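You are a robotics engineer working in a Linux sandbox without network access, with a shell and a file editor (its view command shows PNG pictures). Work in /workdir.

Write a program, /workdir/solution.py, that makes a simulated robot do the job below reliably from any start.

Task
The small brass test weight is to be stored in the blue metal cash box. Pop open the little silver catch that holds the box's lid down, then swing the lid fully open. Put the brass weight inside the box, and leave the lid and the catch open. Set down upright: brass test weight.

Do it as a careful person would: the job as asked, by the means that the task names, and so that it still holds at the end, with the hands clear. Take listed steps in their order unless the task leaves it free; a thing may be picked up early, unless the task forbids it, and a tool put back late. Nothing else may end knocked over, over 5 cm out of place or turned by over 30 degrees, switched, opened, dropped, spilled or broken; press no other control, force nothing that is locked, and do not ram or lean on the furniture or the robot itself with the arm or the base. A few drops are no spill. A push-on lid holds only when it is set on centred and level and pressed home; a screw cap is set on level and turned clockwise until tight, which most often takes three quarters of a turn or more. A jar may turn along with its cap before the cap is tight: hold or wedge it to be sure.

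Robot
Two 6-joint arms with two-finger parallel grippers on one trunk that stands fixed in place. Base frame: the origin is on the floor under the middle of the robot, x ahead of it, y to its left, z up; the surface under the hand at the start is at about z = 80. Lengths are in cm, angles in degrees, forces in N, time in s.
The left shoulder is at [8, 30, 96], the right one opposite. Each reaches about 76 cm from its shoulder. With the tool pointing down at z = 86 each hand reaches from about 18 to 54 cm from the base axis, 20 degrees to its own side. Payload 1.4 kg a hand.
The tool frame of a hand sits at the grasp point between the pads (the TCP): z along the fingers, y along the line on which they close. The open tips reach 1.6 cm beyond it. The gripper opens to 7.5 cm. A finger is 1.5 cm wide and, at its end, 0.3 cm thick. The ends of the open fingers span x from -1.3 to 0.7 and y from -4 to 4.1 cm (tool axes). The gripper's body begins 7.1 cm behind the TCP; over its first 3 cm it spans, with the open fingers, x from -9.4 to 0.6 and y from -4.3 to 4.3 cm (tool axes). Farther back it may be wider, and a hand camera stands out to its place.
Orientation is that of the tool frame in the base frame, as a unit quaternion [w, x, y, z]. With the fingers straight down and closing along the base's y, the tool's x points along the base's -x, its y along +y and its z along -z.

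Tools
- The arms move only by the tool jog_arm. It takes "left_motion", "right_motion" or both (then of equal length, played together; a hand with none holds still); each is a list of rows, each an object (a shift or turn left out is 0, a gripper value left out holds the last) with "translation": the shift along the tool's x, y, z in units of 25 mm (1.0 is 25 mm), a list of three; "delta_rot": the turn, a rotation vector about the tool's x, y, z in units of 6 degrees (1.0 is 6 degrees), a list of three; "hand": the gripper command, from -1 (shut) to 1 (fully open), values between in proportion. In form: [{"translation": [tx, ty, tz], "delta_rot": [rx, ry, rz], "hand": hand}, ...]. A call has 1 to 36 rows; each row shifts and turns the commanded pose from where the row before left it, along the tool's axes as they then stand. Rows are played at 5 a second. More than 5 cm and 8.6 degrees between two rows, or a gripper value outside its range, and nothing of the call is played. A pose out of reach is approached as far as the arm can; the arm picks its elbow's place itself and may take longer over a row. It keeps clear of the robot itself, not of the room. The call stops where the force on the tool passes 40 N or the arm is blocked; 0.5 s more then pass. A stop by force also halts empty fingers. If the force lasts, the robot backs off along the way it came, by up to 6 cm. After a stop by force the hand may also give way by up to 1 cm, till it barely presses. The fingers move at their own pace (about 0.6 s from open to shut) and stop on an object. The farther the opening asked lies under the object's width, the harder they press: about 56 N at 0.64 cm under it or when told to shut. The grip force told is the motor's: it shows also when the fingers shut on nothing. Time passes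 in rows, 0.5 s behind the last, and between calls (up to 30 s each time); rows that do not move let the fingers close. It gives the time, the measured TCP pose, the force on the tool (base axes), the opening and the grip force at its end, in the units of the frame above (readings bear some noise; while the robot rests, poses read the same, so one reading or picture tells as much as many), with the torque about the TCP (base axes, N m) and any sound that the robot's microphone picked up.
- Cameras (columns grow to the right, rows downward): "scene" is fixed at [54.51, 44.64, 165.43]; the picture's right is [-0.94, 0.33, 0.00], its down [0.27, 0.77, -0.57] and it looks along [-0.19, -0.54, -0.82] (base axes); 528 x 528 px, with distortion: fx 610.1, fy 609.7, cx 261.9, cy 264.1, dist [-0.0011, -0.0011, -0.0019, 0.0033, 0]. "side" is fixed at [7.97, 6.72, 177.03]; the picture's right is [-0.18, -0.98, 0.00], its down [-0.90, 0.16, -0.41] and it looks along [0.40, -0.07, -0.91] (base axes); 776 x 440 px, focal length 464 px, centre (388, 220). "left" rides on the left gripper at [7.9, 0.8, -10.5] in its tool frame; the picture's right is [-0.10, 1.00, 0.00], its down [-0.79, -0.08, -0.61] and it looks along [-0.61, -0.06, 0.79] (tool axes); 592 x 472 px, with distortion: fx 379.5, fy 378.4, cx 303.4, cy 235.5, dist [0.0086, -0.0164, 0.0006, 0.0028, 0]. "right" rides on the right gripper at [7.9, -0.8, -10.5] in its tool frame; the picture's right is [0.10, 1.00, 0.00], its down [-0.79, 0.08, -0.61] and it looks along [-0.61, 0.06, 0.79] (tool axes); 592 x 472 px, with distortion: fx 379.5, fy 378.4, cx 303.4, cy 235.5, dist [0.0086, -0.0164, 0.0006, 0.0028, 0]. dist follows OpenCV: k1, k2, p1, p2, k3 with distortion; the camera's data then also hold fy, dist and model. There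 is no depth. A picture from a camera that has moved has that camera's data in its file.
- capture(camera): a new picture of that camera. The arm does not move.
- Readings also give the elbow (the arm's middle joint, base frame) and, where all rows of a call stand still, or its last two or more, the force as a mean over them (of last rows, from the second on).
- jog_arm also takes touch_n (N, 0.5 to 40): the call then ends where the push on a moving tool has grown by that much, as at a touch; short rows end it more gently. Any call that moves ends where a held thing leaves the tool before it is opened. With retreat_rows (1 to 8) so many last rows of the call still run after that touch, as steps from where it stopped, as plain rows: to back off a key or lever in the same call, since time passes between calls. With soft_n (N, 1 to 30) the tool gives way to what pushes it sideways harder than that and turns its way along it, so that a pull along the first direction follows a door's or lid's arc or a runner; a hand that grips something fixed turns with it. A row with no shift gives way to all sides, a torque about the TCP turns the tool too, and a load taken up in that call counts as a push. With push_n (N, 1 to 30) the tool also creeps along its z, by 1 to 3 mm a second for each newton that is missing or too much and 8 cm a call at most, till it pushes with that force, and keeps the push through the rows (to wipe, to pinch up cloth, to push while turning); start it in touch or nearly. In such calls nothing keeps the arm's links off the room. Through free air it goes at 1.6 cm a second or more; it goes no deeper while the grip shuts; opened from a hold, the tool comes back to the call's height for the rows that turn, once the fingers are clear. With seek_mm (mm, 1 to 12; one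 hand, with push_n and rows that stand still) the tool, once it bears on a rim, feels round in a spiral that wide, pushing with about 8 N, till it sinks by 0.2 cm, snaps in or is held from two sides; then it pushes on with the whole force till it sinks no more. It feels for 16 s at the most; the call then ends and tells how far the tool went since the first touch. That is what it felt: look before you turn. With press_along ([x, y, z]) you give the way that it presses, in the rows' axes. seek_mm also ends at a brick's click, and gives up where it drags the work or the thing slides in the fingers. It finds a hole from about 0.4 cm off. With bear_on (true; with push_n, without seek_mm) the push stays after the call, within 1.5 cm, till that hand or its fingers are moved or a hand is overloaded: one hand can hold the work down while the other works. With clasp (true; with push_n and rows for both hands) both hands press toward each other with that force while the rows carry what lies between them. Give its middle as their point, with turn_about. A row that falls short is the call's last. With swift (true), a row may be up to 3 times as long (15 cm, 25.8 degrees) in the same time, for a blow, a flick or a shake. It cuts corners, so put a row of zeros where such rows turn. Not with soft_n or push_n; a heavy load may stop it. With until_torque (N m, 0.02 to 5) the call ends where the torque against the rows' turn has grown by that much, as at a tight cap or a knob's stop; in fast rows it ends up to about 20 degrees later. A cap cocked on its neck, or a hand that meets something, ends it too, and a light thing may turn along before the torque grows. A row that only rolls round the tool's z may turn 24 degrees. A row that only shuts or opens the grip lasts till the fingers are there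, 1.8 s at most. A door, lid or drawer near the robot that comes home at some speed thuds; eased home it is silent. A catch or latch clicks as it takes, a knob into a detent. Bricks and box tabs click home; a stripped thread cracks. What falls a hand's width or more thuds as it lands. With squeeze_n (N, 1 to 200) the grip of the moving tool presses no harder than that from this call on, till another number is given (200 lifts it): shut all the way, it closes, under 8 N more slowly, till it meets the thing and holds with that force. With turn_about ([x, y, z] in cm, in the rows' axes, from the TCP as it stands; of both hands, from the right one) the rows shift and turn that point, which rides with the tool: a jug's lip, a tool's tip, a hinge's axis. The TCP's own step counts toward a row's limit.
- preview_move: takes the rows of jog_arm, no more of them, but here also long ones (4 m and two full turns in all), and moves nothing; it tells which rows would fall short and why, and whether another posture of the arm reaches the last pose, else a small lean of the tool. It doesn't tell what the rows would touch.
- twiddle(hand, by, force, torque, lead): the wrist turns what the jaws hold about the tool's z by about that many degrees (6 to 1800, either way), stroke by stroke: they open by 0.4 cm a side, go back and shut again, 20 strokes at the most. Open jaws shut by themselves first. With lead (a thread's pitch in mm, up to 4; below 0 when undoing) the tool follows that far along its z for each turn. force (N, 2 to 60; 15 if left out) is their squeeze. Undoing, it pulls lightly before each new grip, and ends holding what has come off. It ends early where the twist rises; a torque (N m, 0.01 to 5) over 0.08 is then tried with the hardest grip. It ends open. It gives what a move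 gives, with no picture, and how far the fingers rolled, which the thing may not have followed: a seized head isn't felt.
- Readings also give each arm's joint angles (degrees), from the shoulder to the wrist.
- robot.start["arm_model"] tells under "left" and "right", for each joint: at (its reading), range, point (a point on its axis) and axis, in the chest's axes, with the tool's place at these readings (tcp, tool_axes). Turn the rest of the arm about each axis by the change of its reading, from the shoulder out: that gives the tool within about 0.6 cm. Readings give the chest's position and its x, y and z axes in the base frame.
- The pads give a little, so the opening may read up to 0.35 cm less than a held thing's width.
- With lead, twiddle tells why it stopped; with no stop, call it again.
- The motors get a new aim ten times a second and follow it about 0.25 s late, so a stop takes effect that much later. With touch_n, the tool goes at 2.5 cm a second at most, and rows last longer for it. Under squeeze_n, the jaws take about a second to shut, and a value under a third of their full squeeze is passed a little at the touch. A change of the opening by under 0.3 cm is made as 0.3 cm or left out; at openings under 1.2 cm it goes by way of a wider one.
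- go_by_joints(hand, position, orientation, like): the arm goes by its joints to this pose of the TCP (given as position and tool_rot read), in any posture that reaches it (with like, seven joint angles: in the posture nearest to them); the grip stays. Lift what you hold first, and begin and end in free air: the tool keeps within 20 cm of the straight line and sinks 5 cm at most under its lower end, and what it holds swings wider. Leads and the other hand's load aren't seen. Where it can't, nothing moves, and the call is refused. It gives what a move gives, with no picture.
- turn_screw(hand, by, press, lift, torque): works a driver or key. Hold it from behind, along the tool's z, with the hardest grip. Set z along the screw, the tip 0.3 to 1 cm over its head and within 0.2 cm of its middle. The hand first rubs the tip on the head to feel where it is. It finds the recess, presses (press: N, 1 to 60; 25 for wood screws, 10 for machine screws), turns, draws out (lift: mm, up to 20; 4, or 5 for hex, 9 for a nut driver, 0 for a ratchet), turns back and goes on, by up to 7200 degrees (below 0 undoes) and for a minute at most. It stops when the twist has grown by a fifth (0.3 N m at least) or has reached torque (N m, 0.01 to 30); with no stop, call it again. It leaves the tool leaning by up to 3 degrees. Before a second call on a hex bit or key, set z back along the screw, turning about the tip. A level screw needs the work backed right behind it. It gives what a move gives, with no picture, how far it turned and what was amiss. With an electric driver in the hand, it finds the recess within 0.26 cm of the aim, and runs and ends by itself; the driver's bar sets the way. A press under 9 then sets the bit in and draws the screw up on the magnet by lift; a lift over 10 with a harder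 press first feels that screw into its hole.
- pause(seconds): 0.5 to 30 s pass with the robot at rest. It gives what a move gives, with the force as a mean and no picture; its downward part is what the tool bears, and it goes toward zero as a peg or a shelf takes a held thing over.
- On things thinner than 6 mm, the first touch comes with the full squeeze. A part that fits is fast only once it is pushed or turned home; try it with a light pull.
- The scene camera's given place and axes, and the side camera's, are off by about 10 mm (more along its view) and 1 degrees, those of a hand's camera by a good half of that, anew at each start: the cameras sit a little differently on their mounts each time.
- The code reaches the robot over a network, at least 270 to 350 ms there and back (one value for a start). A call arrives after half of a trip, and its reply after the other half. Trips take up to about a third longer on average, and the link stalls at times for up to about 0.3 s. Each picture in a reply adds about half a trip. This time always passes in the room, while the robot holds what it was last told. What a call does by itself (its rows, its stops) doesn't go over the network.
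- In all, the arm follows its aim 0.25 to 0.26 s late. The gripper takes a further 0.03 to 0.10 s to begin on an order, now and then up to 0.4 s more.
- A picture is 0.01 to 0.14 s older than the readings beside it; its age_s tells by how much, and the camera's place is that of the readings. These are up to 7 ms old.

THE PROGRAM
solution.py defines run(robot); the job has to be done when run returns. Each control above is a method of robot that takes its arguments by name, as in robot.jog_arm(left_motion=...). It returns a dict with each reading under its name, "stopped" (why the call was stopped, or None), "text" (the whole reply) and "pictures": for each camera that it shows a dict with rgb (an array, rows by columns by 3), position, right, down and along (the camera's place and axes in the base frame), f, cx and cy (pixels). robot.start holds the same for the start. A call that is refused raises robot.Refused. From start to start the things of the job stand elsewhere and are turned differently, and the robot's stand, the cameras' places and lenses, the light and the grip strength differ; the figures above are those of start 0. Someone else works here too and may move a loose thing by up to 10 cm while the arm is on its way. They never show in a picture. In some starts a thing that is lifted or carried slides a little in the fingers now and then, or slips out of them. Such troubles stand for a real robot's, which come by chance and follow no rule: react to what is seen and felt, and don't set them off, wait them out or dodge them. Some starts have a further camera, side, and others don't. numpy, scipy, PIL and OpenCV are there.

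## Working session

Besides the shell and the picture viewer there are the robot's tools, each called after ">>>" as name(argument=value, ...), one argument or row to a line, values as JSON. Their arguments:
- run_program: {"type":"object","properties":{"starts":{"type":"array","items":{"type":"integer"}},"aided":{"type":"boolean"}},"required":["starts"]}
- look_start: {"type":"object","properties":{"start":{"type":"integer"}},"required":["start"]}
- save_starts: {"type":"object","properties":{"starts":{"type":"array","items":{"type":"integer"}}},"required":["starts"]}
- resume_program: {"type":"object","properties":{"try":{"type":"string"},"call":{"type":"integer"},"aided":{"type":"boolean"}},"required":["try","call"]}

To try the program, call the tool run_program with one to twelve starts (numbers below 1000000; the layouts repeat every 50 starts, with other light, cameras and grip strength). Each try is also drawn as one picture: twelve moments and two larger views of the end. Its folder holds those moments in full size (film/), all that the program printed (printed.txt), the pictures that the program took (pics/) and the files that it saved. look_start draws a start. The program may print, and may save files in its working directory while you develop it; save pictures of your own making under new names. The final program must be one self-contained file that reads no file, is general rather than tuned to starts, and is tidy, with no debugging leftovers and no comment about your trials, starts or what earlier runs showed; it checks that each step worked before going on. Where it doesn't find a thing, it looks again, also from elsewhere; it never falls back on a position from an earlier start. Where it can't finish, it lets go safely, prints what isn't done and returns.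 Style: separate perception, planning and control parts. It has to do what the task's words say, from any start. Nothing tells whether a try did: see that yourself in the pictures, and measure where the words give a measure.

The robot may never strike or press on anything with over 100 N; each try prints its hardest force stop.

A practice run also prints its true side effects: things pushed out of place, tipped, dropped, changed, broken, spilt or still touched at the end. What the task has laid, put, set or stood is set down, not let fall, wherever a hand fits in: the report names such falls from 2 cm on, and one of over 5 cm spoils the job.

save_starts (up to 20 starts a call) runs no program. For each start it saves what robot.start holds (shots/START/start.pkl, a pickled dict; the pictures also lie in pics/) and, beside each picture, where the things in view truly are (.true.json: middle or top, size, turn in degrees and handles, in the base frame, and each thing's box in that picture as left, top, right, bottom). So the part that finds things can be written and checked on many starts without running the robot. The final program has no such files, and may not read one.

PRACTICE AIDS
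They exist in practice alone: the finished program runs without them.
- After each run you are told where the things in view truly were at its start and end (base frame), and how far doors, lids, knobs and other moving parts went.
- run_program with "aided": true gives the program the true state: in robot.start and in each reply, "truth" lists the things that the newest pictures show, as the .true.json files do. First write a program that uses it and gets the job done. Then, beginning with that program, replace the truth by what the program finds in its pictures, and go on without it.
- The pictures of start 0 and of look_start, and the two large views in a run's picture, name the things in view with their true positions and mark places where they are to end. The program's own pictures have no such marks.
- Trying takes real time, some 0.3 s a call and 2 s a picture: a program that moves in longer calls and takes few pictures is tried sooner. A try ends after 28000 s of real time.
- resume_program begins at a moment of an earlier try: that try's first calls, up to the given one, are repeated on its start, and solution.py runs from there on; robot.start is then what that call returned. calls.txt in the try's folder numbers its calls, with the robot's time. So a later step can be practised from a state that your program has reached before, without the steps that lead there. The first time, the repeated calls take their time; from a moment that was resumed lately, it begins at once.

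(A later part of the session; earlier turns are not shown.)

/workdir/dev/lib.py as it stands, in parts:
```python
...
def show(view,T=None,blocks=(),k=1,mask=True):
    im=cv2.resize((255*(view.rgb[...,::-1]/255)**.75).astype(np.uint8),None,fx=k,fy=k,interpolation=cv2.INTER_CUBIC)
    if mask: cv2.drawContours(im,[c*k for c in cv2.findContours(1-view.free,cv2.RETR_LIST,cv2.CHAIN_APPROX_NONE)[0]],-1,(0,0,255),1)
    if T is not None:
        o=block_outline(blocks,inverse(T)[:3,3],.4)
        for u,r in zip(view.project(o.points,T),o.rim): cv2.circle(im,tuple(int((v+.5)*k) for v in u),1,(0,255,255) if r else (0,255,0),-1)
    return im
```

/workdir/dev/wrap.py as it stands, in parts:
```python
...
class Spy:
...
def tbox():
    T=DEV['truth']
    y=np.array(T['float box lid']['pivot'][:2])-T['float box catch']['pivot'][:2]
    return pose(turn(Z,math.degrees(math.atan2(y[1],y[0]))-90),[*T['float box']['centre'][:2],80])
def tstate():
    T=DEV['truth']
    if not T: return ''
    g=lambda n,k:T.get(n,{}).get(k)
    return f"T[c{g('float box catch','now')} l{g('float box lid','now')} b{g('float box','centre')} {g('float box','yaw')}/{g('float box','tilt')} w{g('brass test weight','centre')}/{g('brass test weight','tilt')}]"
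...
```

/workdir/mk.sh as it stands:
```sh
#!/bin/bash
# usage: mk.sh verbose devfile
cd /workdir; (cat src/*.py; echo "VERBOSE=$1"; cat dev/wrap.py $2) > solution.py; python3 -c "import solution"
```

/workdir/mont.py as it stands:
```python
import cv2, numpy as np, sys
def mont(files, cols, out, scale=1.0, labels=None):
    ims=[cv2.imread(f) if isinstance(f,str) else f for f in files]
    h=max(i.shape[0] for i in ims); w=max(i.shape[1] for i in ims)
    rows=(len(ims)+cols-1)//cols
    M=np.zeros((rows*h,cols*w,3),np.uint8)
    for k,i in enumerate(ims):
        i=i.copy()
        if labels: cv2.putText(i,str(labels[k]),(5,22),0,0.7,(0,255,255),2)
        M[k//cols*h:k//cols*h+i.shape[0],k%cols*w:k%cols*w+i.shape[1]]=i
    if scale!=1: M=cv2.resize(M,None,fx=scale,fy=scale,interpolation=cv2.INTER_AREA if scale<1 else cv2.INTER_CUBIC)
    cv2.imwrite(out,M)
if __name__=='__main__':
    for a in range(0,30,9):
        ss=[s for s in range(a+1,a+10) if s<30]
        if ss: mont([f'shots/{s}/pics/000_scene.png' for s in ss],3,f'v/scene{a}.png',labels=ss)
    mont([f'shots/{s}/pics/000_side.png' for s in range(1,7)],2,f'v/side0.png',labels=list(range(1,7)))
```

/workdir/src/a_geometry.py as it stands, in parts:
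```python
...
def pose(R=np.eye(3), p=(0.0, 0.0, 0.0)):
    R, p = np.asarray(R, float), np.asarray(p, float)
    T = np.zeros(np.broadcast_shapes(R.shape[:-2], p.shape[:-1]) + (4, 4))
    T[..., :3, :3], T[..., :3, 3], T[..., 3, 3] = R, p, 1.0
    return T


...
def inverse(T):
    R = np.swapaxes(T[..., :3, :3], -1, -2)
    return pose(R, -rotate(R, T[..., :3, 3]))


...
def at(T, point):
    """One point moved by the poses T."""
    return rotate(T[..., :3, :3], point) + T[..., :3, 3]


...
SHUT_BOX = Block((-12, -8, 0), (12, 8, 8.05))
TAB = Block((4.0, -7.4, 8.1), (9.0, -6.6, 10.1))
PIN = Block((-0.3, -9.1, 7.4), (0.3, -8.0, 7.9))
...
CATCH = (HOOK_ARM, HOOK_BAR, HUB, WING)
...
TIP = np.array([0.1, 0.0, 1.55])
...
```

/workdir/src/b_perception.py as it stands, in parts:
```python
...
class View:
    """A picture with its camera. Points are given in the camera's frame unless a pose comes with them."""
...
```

View /workdir/start0/pics/000_scene.png

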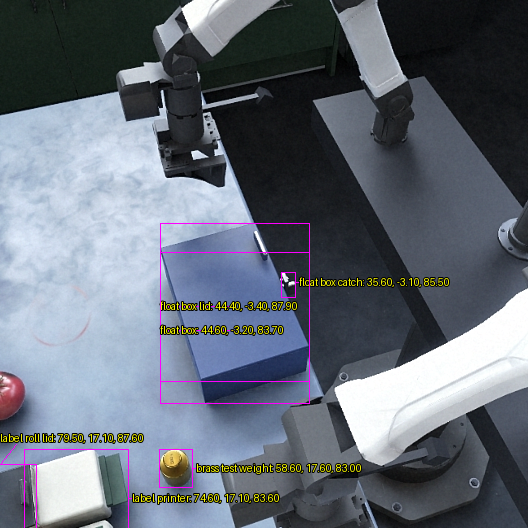

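```bash
cd /workdir; ls runs/008_start3 runs/008_start3/pics runs/006_start0 runs/006_start0/pics | head -120; cat runs/008_start3/printed.txt | cut -c1-220 | head -70
```

```text
runs/006_start0:
calls.txt
film
film.png
pics
printed.txt
solution.py

runs/006_start0/pics:
000_left.json
000_left.png
000_right.json
000_right.png
000_scene.json
000_scene.png
000_side.json
000_side.png
012_right.json
012_right.png
025_right.json
025_right.png
027_right.json
027_right.png
033_right.json
033_right.png
042_right.json
042_right.png
043_side.json
043_side.png
048_scene.json
048_scene.png

runs/008_start3:
calls.txt
film
film.png
pics
printed.txt
solution.py
views.pkl

runs/008_start3/pics:
000_left.json
000_left.png
000_right.json
000_right.png
000_scene.json
000_scene.png
000_side.json
000_side.png
002_left.json
002_left.png
005_left.json
005_left.png
007_right.json
007_right.png
010_right.json
010_right.png
011_scene.json
011_scene.png
012_side.json
012_side.png
015_left.json
015_left.png
020_left.json
020_left.png
022_left.json
022_left.png
036_left.json
036_left.png
038_left.json
038_left.png
041_left.json
041_left.png
043_left.json
043_left.png
057_left.json
057_left.png
059_left.json
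059_left.png
062_left.json
062_left.png
064_left.json
064_left.png
078_left.json
078_left.png
080_left.json
080_left.png
083_left.json
083_left.png
085_left.json
085_left.png
101_left.json
101_left.png
103_left.json
103_left.png
107_left.json
107_left.png
110_left.json
110_left.png
131_left.json
131_left.png
#1 2s play l tip[39.65 30.07 15.98] lag[-0.07  0.02 -0.26] w7.5 T[c0.0 l-0.0 b[46.0, -3.6, 83.7] -84.0/0 w[55.2, 31.6, 83.0]/0]
#3 5s play l tip[29.31 42.05 21.72] lag[ 0.07 -0.05  0.21] w7.5 T[c0.0 l-0.0 b[46.0, -3.6, 83.7] -84.0/0 w[55.2, 31.6, 83.0]/0]
#5 8s play r tip[ 39.53 -29.59  15.71] lag[-0.16  0.13 -0.46] w7.5 T[c0.0 l-0.0 b[46.0, -3.6, 83.7] -84.0/0 w[55.2, 31.6, 83.0]/0]
#7 11s play r tip[ 29.52 -42.1   21.48] lag[ 0.28  0.   -0.03] w7.5 T[c0.0 l-0.0 b[46.0, -3.6, 83.7] -84.0/0 w[55.2, 31.6, 83.0]/0]
#10 11s find_box [ 46.4   -3.39 275.6 ] T[c0.0 l-0.0 b[46.0, -3.6, 83.7] -84.0/0 w[55.2, 31.6, 83.0]/0]
#10 11s best_stroke left 19.2 [80. 80. 75. 80. 75. 80. 80. 80. 80.] tip[ 1.57 -8.42  9.81] way[-0.83  0.02 -0.56] len6.0 z[ 0.23  0.91 -0.35] x[-0.86  0.02 -0.51]
#11 30s play l tip[-1.92 -5.93 21.28] lag[-0.05  0.12  0.26] w7.5 T[c0.0 l-0.0 b[46.0, -3.6, 83.7] -84.0/0 w[55.2, 31.6, 83.0]/0]
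#12 30s see_box sup0.88 con0.62 ch[-1.36  0.9  -0.2   1.22  3.7  -1.05] sd[0.02 0.02 0.04] box[ 46.05  -3.57 275.74] lid0.0
#13 37s play l tip[-2.26 -5.35 20.87] lag[-0.06  0.14  0.04] w0.08 T[c0.0 l-0.0 b[46.0, -3.6, 83.7] -84.0/0 w[55.2, 31.6, 83.0]/0]
#13 37s best_stroke left 19.7 [80. 80. 80. 80. 80. 77. 75. 80. 77.] tip[ 1.67 -9.12 10.07] way[-0.74  0.   -0.67] len6.0 z[ 0.66  0.07 -0.75] x[-0.61  0.64 -0.48]
#14 44s play l tip[-0.89 -8.45 13.48] lag[ 0.19  0.05 -0.21] w0.08 T[c0.0 l-0.0 b[46.0, -3.6, 83.7] -84.0/0 w[55.2, 31.6, 83.0]/0]
#15 44s see_box sup0.59 con0.32 ch[ 3.99 -0.21  0.19  0.31 -0.31  0.99] sd[0.1  0.05 0.11] box[ 46.05  -3.57 275.74] lid0.0
#16 47s play l tip[ 2.74 -9.25 10.99] lag[-0.29 -0.25  0.  ] w0.08 T[c0.0 l-0.0 b[46.0, -3.6, 83.7] -84.0/0 w[55.2, 31.6, 83.0]/0]
#17 47s see_box sup0.74 con0.31 ch[-1.54 -0.08  0.02 -0.81  0.37  1.19] sd[0.08 0.04 0.09] box[ 46.05  -3.57 275.74] lid0.0
#18 50s play l tip[ 1.61 -9.15  9.71] lag[ 0.   -0.05 -0.58] w0.08 T[c0.0 l-0.0 b[46.0, -3.6, 83.7] -84.0/0 w[55.2, 31.6, 83.0]/0]
#19 51s play l tip[ 1.72 -9.16 10.13] lag[ 0.04 -0.09 -0.53] w0.08 T[c0.0 l-0.0 b[46.0, -3.6, 83.7] -84.0/0 w[55.2, 31.6, 83.0]/0]
#20 52s play l tip[ 1.43 -8.96 10.01] lag[0.18 0.05 0.06] w0.08 T[c0.0 l-0.0 b[46.0, -3.6, 83.7] -84.0/0 w[55.2, 31.6, 83.0]/0]
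#21 53s play l tip[ 1.12 -9.26  9.33] lag[ 0.12 -0.09 -0.32] w0.08 T[c0.0 l-0.0 b[46.0, -3.6, 83.7] -84.0/0 w[55.2, 31.6, 83.0]/0]
#22 54s play l tip[ 1.06 -9.3   9.28] lag[ 0.44 -0.2  -0.14] w0.08 T[c0.0 l-0.0 b[46.0, -3.6, 83.7] -84.0/0 w[55.2, 31.6, 83.0]/0]
#23 55s play l tip[ 0.64 -9.36  9.05] lag[ 0.41 -0.34 -0.14] w0.08 T[c0.1 l-0.0 b[46.0, -3.6, 83.7] -84.0/0 w[55.2, 31.6, 83.0]/0]
#24 56s play l tip[ 0.44 -9.38  8.79] lag[ 0.56 -0.47 -0.12] w0.08 T[c0.1 l-0.0 b[46.0, -3.6, 83.7] -84.0/0 w[55.2, 31.6, 83.0]/0]
#25 58s play l tip[ 0.27 -9.35  8.79] lag[ 0.75 -0.58  0.13] w0.08 T[c0.5 l-0.0 b[46.0, -3.6, 83.7] -84.0/0 w[55.2, 31.6, 83.0]/0]
#26 59s play l tip[ 0.25 -9.33  8.78] lag[ 1.05 -0.66  0.41] w0.08 T[c0.5 l-0.0 b[46.0, -3.6, 83.7] -84.0/0 w[55.2, 31.6, 83.0]/0]
#27 61s play l tip[ 2.77 -9.09 11.02] lag[-0.07  0.06  0.19] w0.08 T[c0.5 l-0.0 b[46.0, -3.6, 83.7] -84.0/0 w[55.2, 31.6, 83.0]/0]
#28 61s see_box sup0.59 con0.28 ch[-0.98 -0.06  0.12  0.13 -0.17  1.08] sd[0.09 0.05 0.11] box[ 46.05  -3.57 275.74] lid0.0
#29 64s play l tip[-0.81 -8.26 13.39] lag[ 0.24  0.21 -0.33] w0.08 T[c0.5 l-0.0 b[46.0, -3.6, 83.7] -84.0/0 w[55.2, 31.6, 83.0]/0]
#30 64s see_box sup0.59 con0.31 ch[ 3.09 -0.23  0.13  0.27 -0.21  1.57] sd[0.13 0.06 0.16] box[ 46.05  -3.57 275.74] lid0.0
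#30 64s push_catch catch 0 T[c0.5 l-0.0 b[46.0, -3.6, 83.7] -84.0/0 w[55.2, 31.6, 83.0]/0]
#30 64s best_stroke left 19.7 [80. 80. 77. 80. 77. 77. 72. 80. 75.] tip[ 2.06 -8.76 10.08] way[-0.8  -0.03 -0.6 ] len6.0 z[ 0.62  0.08 -0.78] x[-0.77  0.29 -0.57]
#31 70s play l tip[-0.28 -7.93 13.51] lag[ 0.   -0.01  0.19] w0.08 T[c0.5 l-0.0 b[46.0, -3.6, 83.7] -84.0/0 w[55.2, 31.6, 83.0]/0]
#32 70s see_box sup0.63 con0.29 ch[-0.66 -0.26 -0.23 -1.31  0.69  1.08] sd[0.1  0.02 0.07] box[ 46.05  -3.57 275.74] lid0.0
#33 74s play l tip[ 3.17 -8.76 11.  ] lag[-0.36 -0.16  0.13] w0.08 T[c0.5 l-0.0 b[46.0, -3.6, 83.7] -84.0/0 w[55.2, 31.6, 83.0]/0]
#34 74s see_box sup0.63 con0.33 ch[-1.25 -0.17 -0.05 -0.64  0.11  0.97] sd[0.12 0.03 0.12] box[ 46.05  -3.57 275.74] lid0.0
#35 76s play l tip[ 2.02 -8.81  9.87] lag[ 0.02 -0.08 -0.44] w0.08 T[c0.5 l-0.0 b[46.0, -3.6, 83.7] -84.0/0 w[55.2, 31.6, 83.0]/0]
#36 77s play l tip[ 2.05 -8.82  9.95] lag[ 0.01 -0.14 -0.56] w0.08 T[c0.5 l-0.0 b[46.0, -3.6, 83.7] -84.0/0 w[55.2, 31.6, 83.0]/0]
#37 78s play l tip[ 2.02 -8.78  9.96] lag[-0.03 -0.15 -0.67] w0.08 T[c0.5 l-0.0 b[46.0, -3.6, 83.7] -84.0/0 w[55.2, 31.6, 83.0]/0]
#38 79s play l tip[ 1.73 -8.74  9.72] lag[ 0.1  -0.01 -0.35] w0.08 T[c0.5 l-0.0 b[46.0, -3.6, 83.7] -84.0/0 w[55.2, 31.6, 83.0]/0]
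#39 80s play l tip[ 1.26 -8.85  9.43] lag[ 0.03 -0.09 -0.41] w0.08 T[c0.5 l-0.0 b[46.0, -3.6, 83.7] -84.0/0 w[55.2, 31.6, 83.0]/0]
#40 82s play l tip[ 1.09 -8.83  9.49] lag[ 0.21 -0.09 -0.11] w0.08 T[c0.5 l-0.0 b[46.0, -3.6, 83.7] -84.0/0 w[55.2, 31.6, 83.0]/0]
#41 83s play l tip[ 1.06 -8.84  9.48] lag[ 0.5  -0.1   0.19] w0.11 T[c0.5 l-0.0 b[46.0, -3.6, 83.7] -84.0/0 w[55.2, 31.6, 83.0]/0]
#42 84s play l tip[ 1.04 -8.82  9.47] lag[ 0.78 -0.08  0.48] w0.11 T[c0.3 l-0.0 b[46.0, -3.6, 83.7] -84.0/0 w[55.2, 31.6, 83.0]/0]
#43 85s play l tip[ 1.04 -8.81  9.43] lag[ 1.1  -0.07  0.75] w0.11 T[c-0.0 l-0.0 b[46.0, -3.6, 83.7] -84.0/0 w[55.2, 31.6, 83.0]/0]
#44 87s play l tip[ 3.18 -8.78 11.11] lag[-0.14 -0.02  0.38] w0.08 T[c0.0 l-0.0 b[46.0, -3.6, 83.7] -84.0/0 w[55.2, 31.6, 83.0]/0]
#45 87s see_box sup0.63 con0.32 ch[-1.3  -0.15 -0.02 -0.55  0.1   1.08] sd[0.12 0.03 0.12] box[ 46.05  -3.57 275.74] lid0.0
#46 90s play l tip[-0.38 -8.04 13.25] lag[ 0.21  0.01 -0.38] w0.08 T[c0.0 l-0.0 b[46.0, -3.6, 83.7] -84.0/0 w[55.2, 31.6, 83.0]/0]
#47 90s see_box sup0.63 con0.29 ch[-0.44 -0.45 -0.2  -1.56  1.09  0.72] sd[0.09 0.03 0.08] box[ 46.05  -3.57 275.74] lid0.0
#47 90s push_catch catch 0 T[c0.0 l-0.0 b[46.0, -3.6, 83.7] -84.0/0 w[55.2, 31.6, 83.0]/0]
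#47 90s best_stroke left 19.8 [80. 80. 77. 77. 77. 80. 72. 80. 77.] tip[ 1.95 -9.01 10.05] way[-0.79  0.   -0.62] len6.0 z[ 0.65  0.09 -0.75] x[-0.68  0.51 -0.53]
#48 96s play l tip[-0.49 -8.37 13.39] lag[-0.17  0.1  -0.38] w0.08 T[c0.0 l-0.0 b[46.0, -3.6, 83.7] -84.0/0 w[55.2, 31.6, 83.0]/0]
#49 96s see_box sup0.66 con0.29 ch[-0.67 -0.29 -0.35 -1.7   0.75  0.98] sd[0.1  0.03 0.1 ] box[ 46.05  -3.57 275.74] lid0.0
#50 99s play l tip[ 3.02 -9.16 10.86] lag[-0.37 -0.26 -0.03] w0.08 T[c0.0 l-0.0 b[46.0, -3.6, 83.7] -84.0/0 w[55.2, 31.6, 83.0]/0]
#51 99s see_box sup0.71 con0.33 ch[-0.83 -0.2  -0.22 -0.83  0.6   1.09] sd[0.09 0.04 0.1 ] box[ 45.9   -4.07 275.11] lid0.0
#52 101s play l tip[ 2.01 -9.1   9.9 ] lag[ 0.13 -0.11 -0.39] w0.08 T[c0.0 l-0.0 b[46.0, -3.6, 83.7] -84.0/0 w[55.2, 31.6, 83.0]/0]
#53 102s play l tip[ 1.95 -8.95 10.02] lag[ 0.13 -0.05 -0.42] w0.08 T[c0.0 l-0.0 b[46.0, -3.6, 83.7] -84.0/0 w[55.2, 31.6, 83.0]/0]
#54 103s play l tip[ 1.61 -9.14  9.57] lag[ 0.1  -0.08 -0.44] w0.08 T[c0.0 l-0.0 b[46.0, -3.6, 83.7] -84.0/0 w[55.2, 31.6, 83.0]/0]
#55 105s play l tip[ 1.2  -9.05  9.38] lag[ 0.08 -0.09 -0.43] w0.08 T[c0.0 l-0.0 b[46.0, -3.6, 83.7] -84.0/0 w[55.2, 31.6, 83.0]/0]
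#56 106s play l tip[ 0.79 -9.04  9.18] lag[ 0.05 -0.11 -0.38] w0.08 T[c0.0 l-0.0 b[46.0, -3.6, 83.7] -84.0/0 w[55.2, 31.6, 83.0]/0]
#57 107s play l tip[ 0.75 -9.08  9.13] lag[ 0.33 -0.15 -0.15] w0.08 T[c0.0 l-0.0 b[46.0, -3.6, 83.7] -84.0/0 w[55.2, 31.6, 83.0]/0]
#58 108s play l tip[ 0.77 -9.03  9.1 ] lag[ 0.69 -0.13  0.09] w0.11 T[c0.0 l-0.0 b[46.0, -3.6, 83.7] -84.0/0 w[55.2, 31.6, 83.0]/0]
#59 109s play l tip[ 0.74 -9.03  9.09] lag[ 1.01 -0.15  0.34] w0.11 T[c0.1 l-0.0 b[46.0, -3.6, 83.7] -84.0/0 w[55.2, 31.6, 83.0]/0]
#60 111s play l tip[ 0.64 -9.04  9.07] lag[ 1.26 -0.16  0.58] w0.0 T[c1.3 l-0.0 b[46.0, -3.6, 83.7] -84.0/0 w[55.2, 31.6, 83.0]/0]
#61 113s play l tip[ 3.12 -8.98 11.01] lag[-0.07  0.07  0.27] w0.0 T[c1.3 l-0.0 b[46.0, -3.6, 83.7] -84.0/0 w[55.2, 31.6, 83.0]/0]
#62 113s see_box sup0.70 con0.32 ch[ 0.09 -0.01 -0.04 -0.14  0.03 -0.14] sd[0.08 0.04 0.09] box[ 45.9   -4.07 275.11] lid0.0
#63 116s play l tip[-0.31 -8.09 13.43] lag[ 0.42  0.25 -0.2 ] w0.0 T[c1.3 l-0.0 b[46.0, -3.6, 83.7] -84.0/0 w[55.2, 31.6, 83.0]/0]
#64 116s see_box sup0.68 con0.29 ch[ 0.28 -0.22 -0.07 -0.33  0.12 -0.4 ] sd[0.1  0.04 0.09] box[ 45.9   -4.07 275.11] lid0.0
#64 116s push_catch catch 0 T[c1.3 l-0.0 b[46.0, -3.6, 83.7] -84.0/0 w[55.2, 31.6, 83.0]/0]
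#64 116s best_stroke left 19.5 [80. 80. 72. 80. 75. 80. 77. 80. 75.] tip[ 1.91 -8.89  9.68] way[-0.85  0.01 -0.53] len6.0 z[ 0.69  0.25 -0.68] x[-0.49  0.85 -0.18]
#65 123s play l tip[-0.4  -8.12 12.94] lag[ 0.05  0.03 -0.33] w0.0 T[c1.3 l-0.0 b[46.0, -3.6, 83.7] -84.0/0 w[55.2, 31.6, 83.0]/0]
#66 123s see_box sup0.79 con0.35 ch[ 0.02 -0.08 -0.14 -0.36  0.04 -0.25] sd[0.11 0.05 0.12] box[ 45.83  -4.04 275.32] lid0.0
#67 125s play l tip[ 3.08 -8.94 10.35] lag[-0.34 -0.12 -0.08] w0.0 T[c1.3 l-0.0 b[46.0, -3.6, 83.7] -84.0/0 w[55.2, 31.6, 83.0]/0]
```

```bash
cd /workdir; python3 -c "
from mont import mont
mont(['runs/008_start3/pics/%03d_left.png'%k for k in (15,20,22,43)]+['runs/006_start0/pics/%03d_right.png'%k for k in (12,25,27,33,42)],3,'v/a.png')"; cat shots/3/pics/000_scene.true.json | python3 -c "
import json,sys
for t in json.load(sys.stdin)['things']: print(t)"
```

```text
{'name': 'float box catch', 'centre': [37.0, -4.3, 85.5], 'handles': [[36.3, -4.6, 84.8]], 'moves': 'turns', 'axis': [-0.99, -0.1, 0.0], 'pivot': [37.5, -4.5, 84.8], 'now': 0.0, 'shut_open': [0.0, 80.0], 'box': [233, 290, 247, 307]}
{'name': 'float box lid', 'centre': [45.8, -3.8, 87.9], 'handles': [[39.7, -10.8, 89.3]], 'moves': 'turns', 'axis': [-0.1, 0.99, 0.0], 'pivot': [54.0, -2.8, 87.8], 'now': -0.0, 'shut_open': [0.0, 105.0], 'box': [213, 263, 358, 383]}
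{'name': 'brass test weight', 'centre': [55.2, 31.6, 83.0], 'size': [3.9, 3.9, 6.1], 'yaw': -143.0, 'tilt': 0, 'foot_top_z': [80.0, 86.1], 'box': [418, 246, 441, 280]}
{'name': 'float box', 'centre': [46.0, -3.6, 83.7], 'size': [24.0, 16.0, 7.5], 'yaw': -84.0, 'tilt': 0, 'foot_top_z': [80.0, 87.5], 'box': [211, 298, 357, 414]}
{'name': 'print key', 'centre': [71.5, 38.0, 85.8], 'handles': [[71.5, 38.0, 86.2]], 'moves': 'slides', 'axis': [0.0, 0.0, -1.0], 'now': -0.0, 'shut_open': [0.0, 0.4], 'box': [512, 258, 530, 281]}
{'name': 'scale power switch', 'centre': [73.8, 30.8, 85.8], 'handles': [[74.8, 30.8, 86.0]], 'moves': 'turns', 'axis': [0.0, -1.0, 0.0], 'pivot': [73.8, 30.8, 85.6], 'now': -9.0, 'shut_open': [9.0, -9.0], 'box': [512, 286, 530, 301]}
{'name': 'onion key', 'centre': [71.5, 44.4, 85.8], 'handles': [[71.5, 44.4, 86.2]], 'moves': 'slides', 'axis': [0.0, 0.0, -1.0], 'now': -0.0, 'shut_open': [0.0, 0.4]}
{'name': 'label printer', 'centre': [74.6, 22.1, 83.6], 'size': [7.8, 18.4, 7.2], 'yaw': -90.0, 'tilt': 0, 'foot_top_z': [80.0, 87.2], 'box': [445, 292, 530, 371]}
{'name': 'lime key', 'centre': [71.5, 49.0, 85.8], 'handles': [[71.5, 49.0, 86.2]], 'moves': 'slides', 'axis': [0.0, 0.0, -1.0], 'now': -0.0, 'shut_open': [0.0, 0.4]}
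{'name': 'tare key', 'centre': [75.9, 39.0, 85.8], 'handles': [[75.9, 39.0, 86.2]], 'moves': 'slides', 'axis': [0.0, 0.0, -1.0], 'now': -0.0, 'shut_open': [0.0, 0.4]}
{'name': 'chilli key', 'centre': [75.9, 44.4, 85.8], 'handles': [[75.9, 44.4, 86.2]], 'moves': 'slides', 'axis': [0.0, 0.0, -1.0], 'now': -0.0, 'shut_open': [0.0, 0.4]}
{'name': 'avocado key', 'centre': [71.5, 53.6, 85.8], 'handles': [[71.5, 53.6, 86.2]], 'moves': 'slides', 'axis': [0.0, 0.0, -1.0], 'now': -0.0, 'shut_open': [0.0, 0.4]}
{'name': 'label roll lid', 'centre': [79.5, 22.1, 87.6], 'handles': [[76.7, 22.1, 88.7]], 'moves': 'turns', 'axis': [0.0, 1.0, 0.0], 'pivot': [83.8, 22.1, 87.5], 'now': -0.0, 'shut_open': [0.0, 105.0], 'box': [504, 306, 530, 343]}
{'name': 'cucumber key', 'centre': [75.9, 49.0, 85.8], 'handles': [[75.9, 49.0, 86.2]], 'moves': 'slides', 'axis': [0.0, 0.0, -1.0], 'now': -0.0, 'shut_open': [0.0, 0.4]}
{'name': 'tomato key', 'centre': [75.9, 53.6, 85.8], 'handles': [[75.9, 53.6, 86.2]], 'moves': 'slides', 'axis': [0.0, 0.0, -1.0], 'now': -0.0, 'shut_open': [0.0, 0.4]}
```

View /workdir/v/a.png

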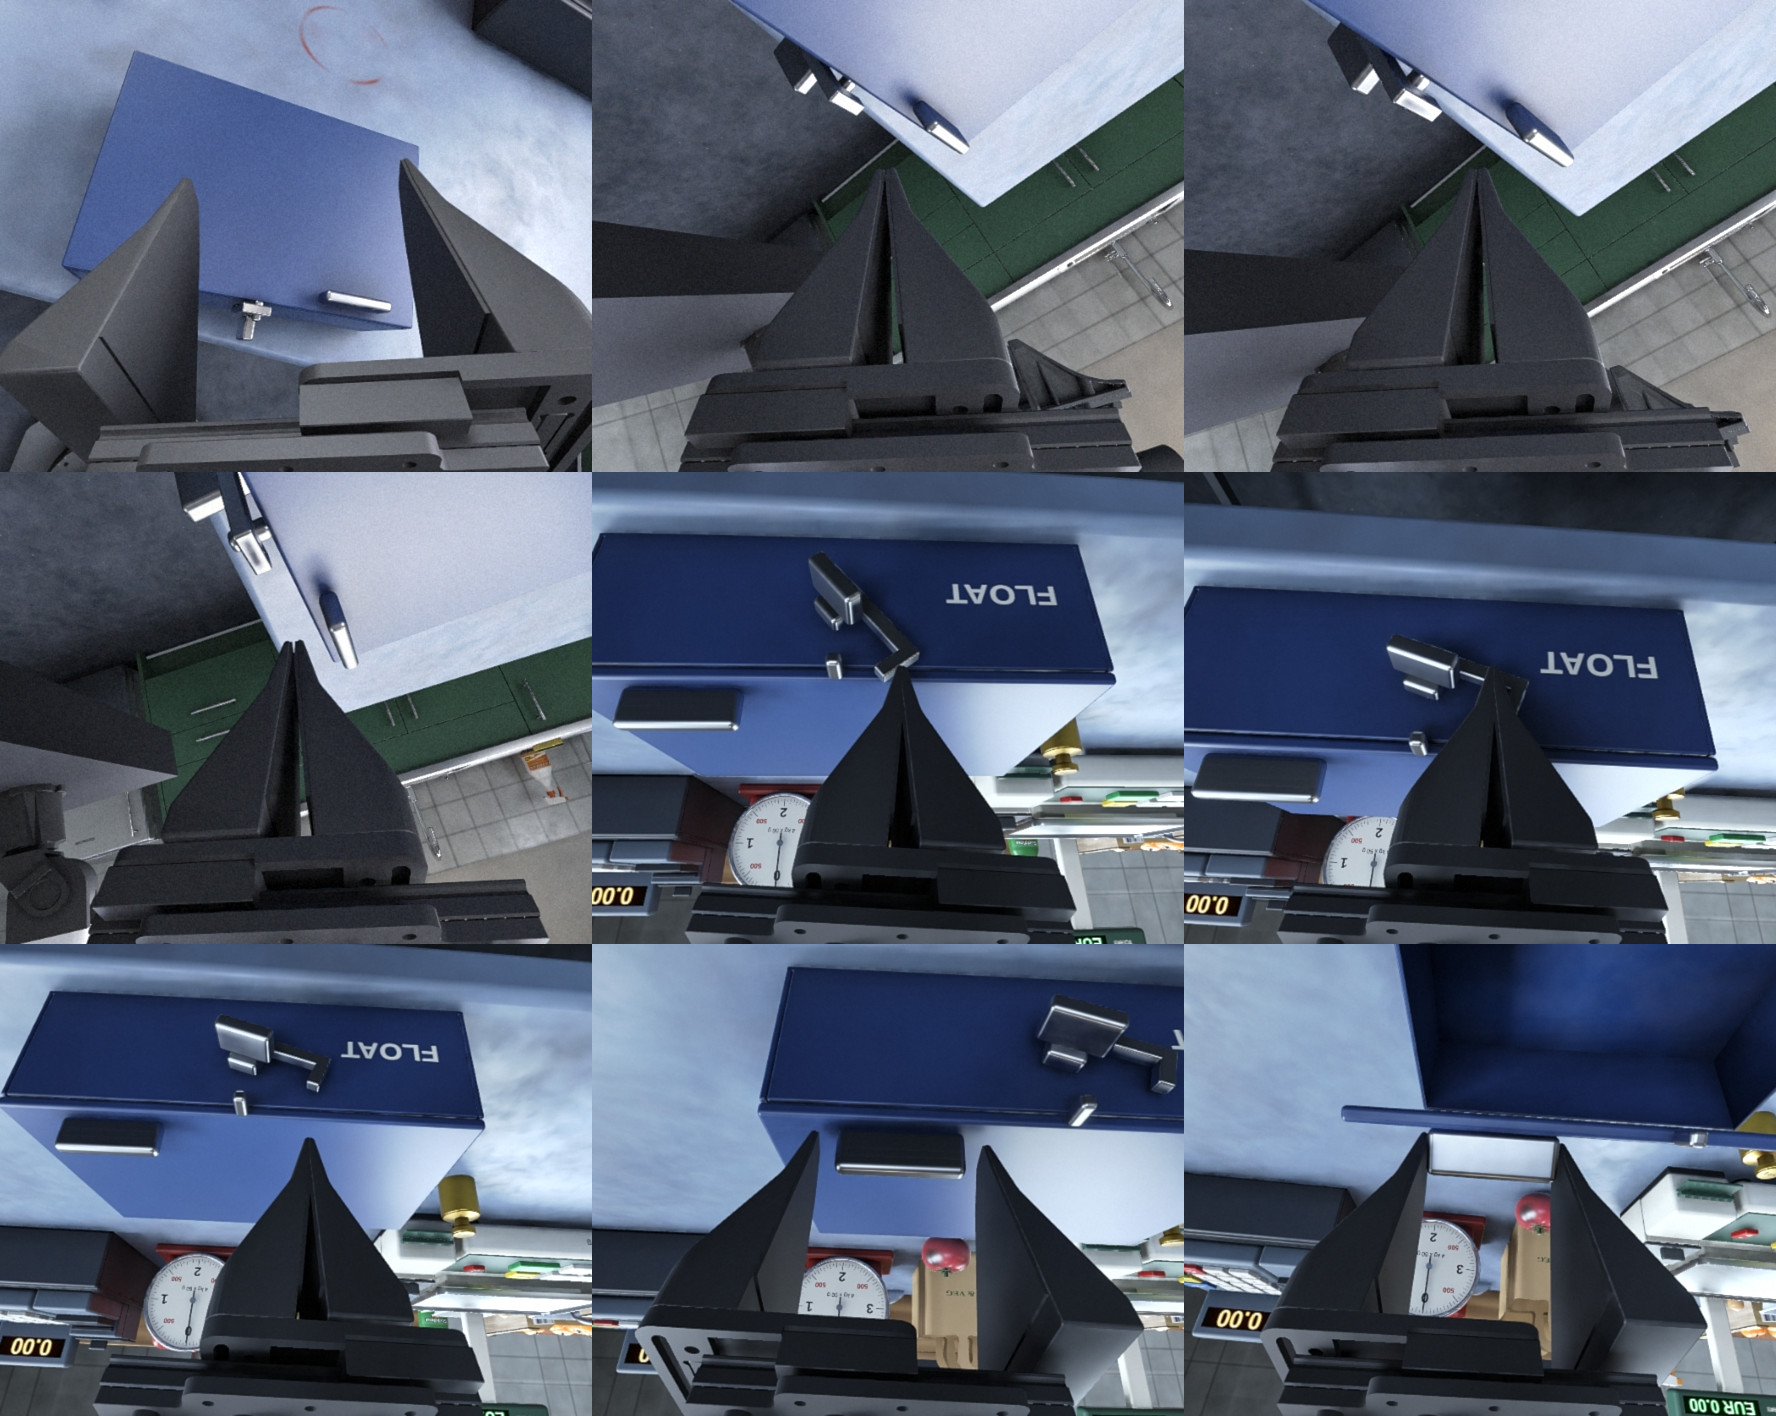

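```bash
cd /workdir; cat > dev/v1.py <<'E'
from lib import *
V=pickle.load(open('/workdir/runs/008_start3/views.pkl','rb'))
ims=[];lab=[]
for d in V:
    if d['n'] in (17,34,51,62,68,32):
        v=View(d['pic'],d['name']); v.free=np.unpackbits(d['free'])[:v.free.size].reshape(v.free.shape)
        im=show(v,d['rel'],(SHUT_BOX,TAB,PIN)+CATCH,k=2)
        ims.append(im[:520,200:1100]);lab.append(d['n'])
        print(d['n'],inverse(d['rel'])[:3,3])
mont(ims,2,'/workdir/v/a.png',labels=lab)
E
cd dev; python3 v1.py
```

```text
17 [-10.34  -4.93  17.34]
32 [-13.23  -6.09  19.3 ]
34 [-10.57  -7.    16.72]
51 [-9.84 -5.95 16.57]
62 [-9.09 -5.56 16.7 ]
68 [-8.05 -5.54 18.01]
```

View /workdir/v/a.png

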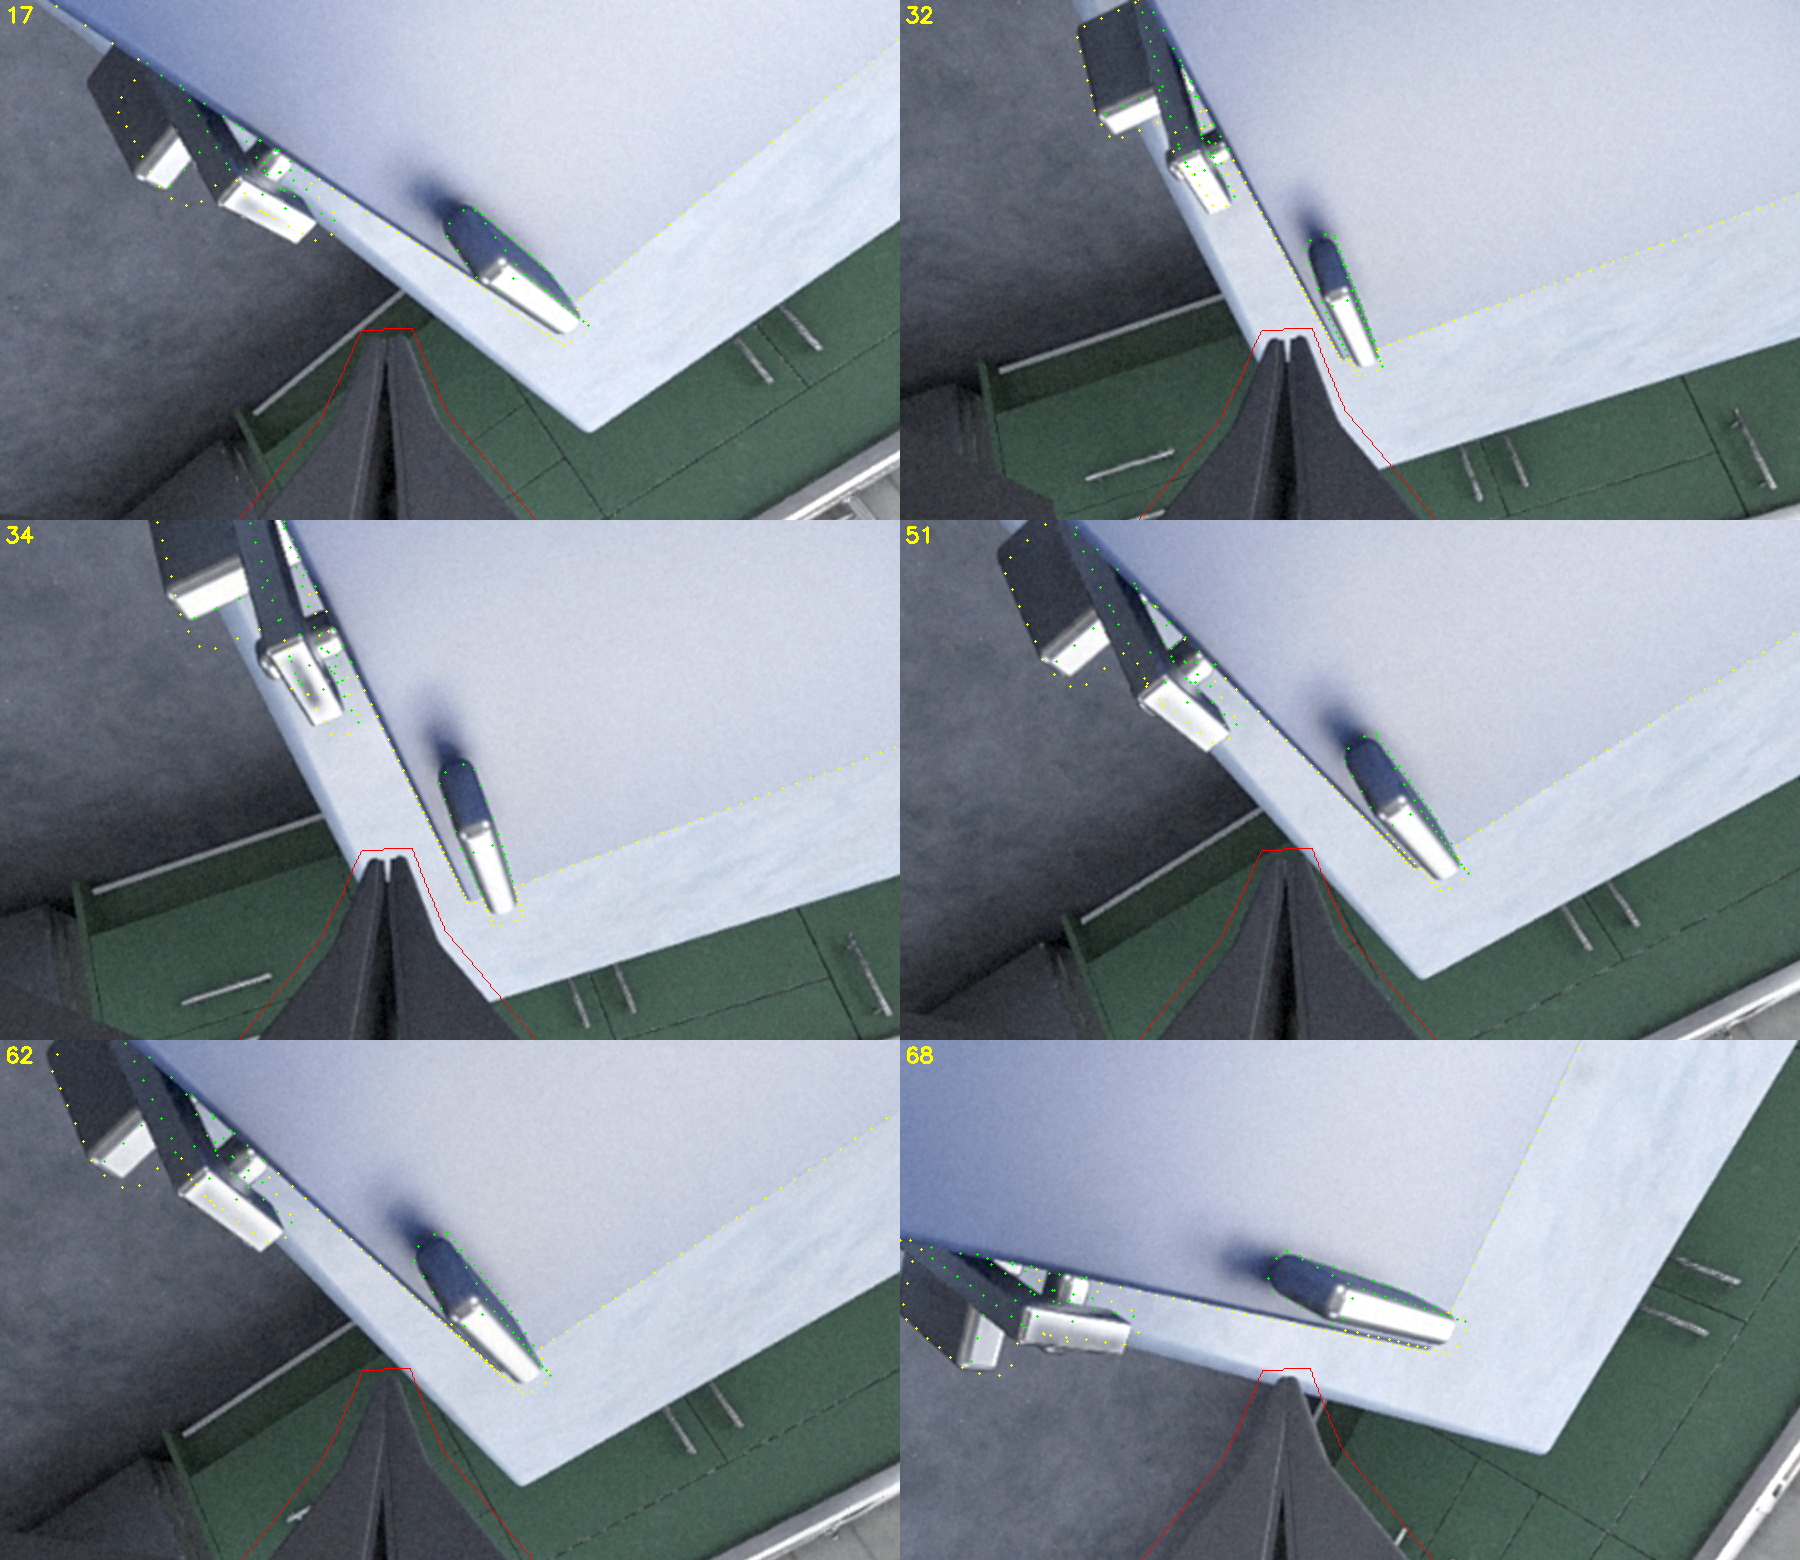

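```bash
cd /workdir; sed -n 44,64p runs/008_start3/calls.txt | cut -c1-150
cat > dev/x3.py <<'E'
def rp(r,side):
    w,x,y,z=r[side+'_tool_rot']; return pose(Rotation.from_quat([x,y,z,w]).as_matrix(),r[side+'_position'])
def run(robot):
    robot=Spy(robot); r=robot.start; B=tbox(); T=rp(r,'left'); T0=T
    d=T[:3,:3].T@B[:3,:3]@np.array([-1,0,0.])
    for k in range(12):
        r=robot.jog_arm(left_motion=[{'translation':(d*0.3/2.5).tolist()}]); T=rp(r,'left')
        print(k,B[:3,:3].T@(at(T,TIP)-at(T0,TIP)),B[:3,:3].T@r['left_wrist_force'],r['left_joint angles'],tstate()[:50])
        if k in (0,5,11): robot.capture(camera='left')
E
./mk.sh 0 dev/x3.py
```

```text
44 86.6 s jog_arm
45 87.0 s capture
46 89.5 s jog_arm
47 89.8 s capture
48 95.9 s jog_arm
49 96.3 s capture
50 98.9 s jog_arm
51 99.3 s capture
52 101.1 s jog_arm
53 102.2 s jog_arm
54 103.3 s jog_arm
55 104.7 s jog_arm
56 105.7 s jog_arm
57 106.9 s jog_arm
58 108.0 s jog_arm
59 109.2 s jog_arm
60 110.7 s jog_arm
61 112.7 s jog_arm
62 113.0 s capture
63 115.7 s jog_arm
64 116.2 s capture
```

>>> resume_program(
  try="008_start3",
  call=43,
  aided=true,
)

```text
start 3: the program ran to its end; ended at 100 s after 15 calls; force stops 0; side effects: none; picture: runs/009_start3/film.png
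truly, at the start (base frame, cm): float box catch middle [37.0, -4.3, 85.5], turned to 0.0 degrees (shut 0.0, open 80.0); float box lid middle [45.8, -3.8, 87.9], turned to -0.0 degrees (shut 0.0, open 105.0); brass test weight middle [55.2, 31.6, 83.0], turned -143.0 degrees; float box middle [46.0, -3.6, 83.7], turned -84.0 degrees; print key middle [71.5, 38.0, 85.8], slid to -0.0 (shut 0.0, open 0.4); scale power switch middle [73.8, 30.8, 85.8], turned to -9.0 degrees (shut 9.0, open -9.0); onion key middle [71.5, 44.4, 85.8], slid to -0.0 (shut 0.0, open 0.4); label printer middle [74.6, 22.1, 83.6], turned -90.0 degrees; lime key middle [71.5, 49.0, 85.8], slid to -0.0 (shut 0.0, open 0.4); tare key middle [75.9, 39.0, 85.8], slid to -0.0 (shut 0.0, open 0.4); chilli key middle [75.9, 44.4, 85.8], slid to -0.0 (shut 0.0, open 0.4); avocado key middle [71.5, 53.6, 85.8], slid to -0.0 (shut 0.0, open 0.4); label roll lid middle [79.5, 22.1, 87.6], turned to -0.0 degrees (shut 0.0, open 105.0); cucumber key middle [75.9, 49.0, 85.8], slid to -0.0 (shut 0.0, open 0.4); tomato key middle [75.9, 53.6, 85.8], slid to -0.0 (shut 0.0, open 0.4)
truly, at the end (base frame, cm): float box catch middle [37.0, -4.1, 85.4], turned to 16.4 degrees (shut 0.0, open 80.0); float box lid middle [45.8, -3.8, 87.9], turned to -0.0 degrees (shut 0.0, open 105.0); brass test weight middle [55.2, 31.6, 83.0], turned -143.0 degrees; float box middle [46.0, -3.6, 83.7], turned -84.0 degrees; label printer middle [74.6, 22.1, 83.6], turned -90.0 degrees; bruised tomato middle [80.5, 4.8, 83.0], turned -90.0 degrees
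truly, parts that move: float box catch turns from 0 (shut) to 80 (open) degrees: 0 at the start, 0 to 16.4 on the way, 16.4 at the end; float box lid turns from 0 (shut) to 105 (open) degrees: -0 at the start, -0 to -0 on the way, -0 at the end; print key slides from 0 (shut) to 4 (open) mm: -0 at the start, -0 to -0 on the way, -0 at the end; scale power switch turns from 9 (shut) to -9 (open) degrees: -9 at the start, -9 to -9 on the way, -9 at the end; onion key slides from 0 (shut) to 4 (open) mm: -0 at the start, -0 to -0 on the way, -0 at the end; lime key slides from 0 (shut) to 4 (open) mm: -0 at the start, -0 to -0 on the way, -0 at the end; tare key slides from 0 (shut) to 4 (open) mm: -0 at the start, -0 to -0 on the way, -0 at the end; chilli key slides from 0 (shut) to 4 (open) mm: -0 at the start, -0 to -0 on the way, -0 at the end
0 [-0.1  -0.02  0.02] [4.22 0.97 4.2 ] [44.3, 18.9, 0.0, 105.3, 18.5, 67.0, -46.4] T[c0.0 l-0.0 b[46.0, -3.6, 83.7] -84.0/0 w[55.2, 3
1 [-0.32  0.    0.04] [3.7  1.73 1.1 ] [44.0, 18.6, 0.0, 105.6, 18.5, 66.8, -46.6] T[c1.4 l-0.0 b[46.0, -3.6, 83.7] -84.0/0 w[55.2, 3
2 [-0.75 -0.01  0.05] [4.01 1.8  2.  ] [43.6, 18.0, 0.0, 106.4, 18.5, 66.6, -46.9] T[c5.2 l-0.0 b[46.0, -3.6, 83.7] -84.0/0 w[55.2, 3
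3 [-0.89  0.01  0.02] [4.22 1.98 1.3 ] [43.4, 17.9, 0.0, 106.5, 18.6, 66.4, -47.2] T[c6.1 l-0.0 b[46.0, -3.6, 83.7] -84.0/0 w[55.2, 3
4 [-1.4   0.02 -0.05] [ 4.32  1.97 -0.2 ] [43.1, 17.3, 0.0, 107.2, 18.9, 66.4, -47.4] T[c9.0 l-0.0 b[46.0, -3.6, 83.7] -84.0/0 w[55.2, 3
5 [-1.76  0.06 -0.11] [4.05 1.29 0.5 ] [42.7, 17.0, 0.0, 107.6, 19.2, 66.3, -47.8] T[c10.8 l-0.0 b[46.0, -3.6, 83.7] -84.0/0 w[55.2, 
6 [-2.25  0.07 -0.28] [2.56 1.45 1.  ] [42.3, 16.6, 0.0, 108.4, 19.2, 66.2, -48.1] T[c15.4 l-0.0 b[46.0, -3.6, 83.7] -84.0/0 w[55.2, 
7 [-2.55  0.03 -0.4 ] [4.08 1.59 2.5 ] [42.0, 16.4, 0.0, 108.8, 19.4, 66.2, -48.3] T[c16.1 l-0.0 b[46.0, -3.6, 83.7] -84.0/0 w[55.2, 
8 [-3.23  0.03 -0.7 ] [2.65 3.25 0.1 ] [41.5, 15.9, 0.0, 109.7, 19.7, 66.2, -48.7] T[c16.4 l-0.0 b[46.0, -3.6, 83.7] -84.0/0 w[55.2, 
9 [-3.71  0.04 -0.88] [ 2.8   2.83 -0.7 ] [41.1, 15.6, 0.0, 110.3, 19.9, 66.3, -49.0] T[c16.4 l-0.0 b[46.0, -3.6, 83.7] -84.0/0 w[55.2, 
10 [-3.98 -0.04 -0.96] [ 3.49  2.66 -0.5 ] [41.0, 15.3, 0.0, 110.8, 20.1, 66.3, -49.2] T[c16.4 l-0.0 b[46.0, -3.6, 83.7] -84.0/0 w[55.2, 
11 [-4.24  0.   -0.91] [3.44 3.16 0.7 ] [40.7, 15.0, 0.0, 111.1, 20.2, 66.3, -49.4] T[c16.4 l-0.0 b[46.0, -3.6, 83.7] -84.0/0 w[55.2,
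```

```bash
cd /workdir; ls runs/009_start3/pics; python3 -c "
from mont import mont
import glob,cv2
fs=sorted(glob.glob('runs/009_start3/pics/*left.png'))[-3:]
mont([cv2.resize(cv2.imread(f)[:260,150:450],None,fx=2,fy=2,interpolation=cv2.INTER_CUBIC) for f in fs],3,'v/a.png')"
```

```text
057_left.json
057_left.png
065_left.json
065_left.png
073_left.json
073_left.png
```

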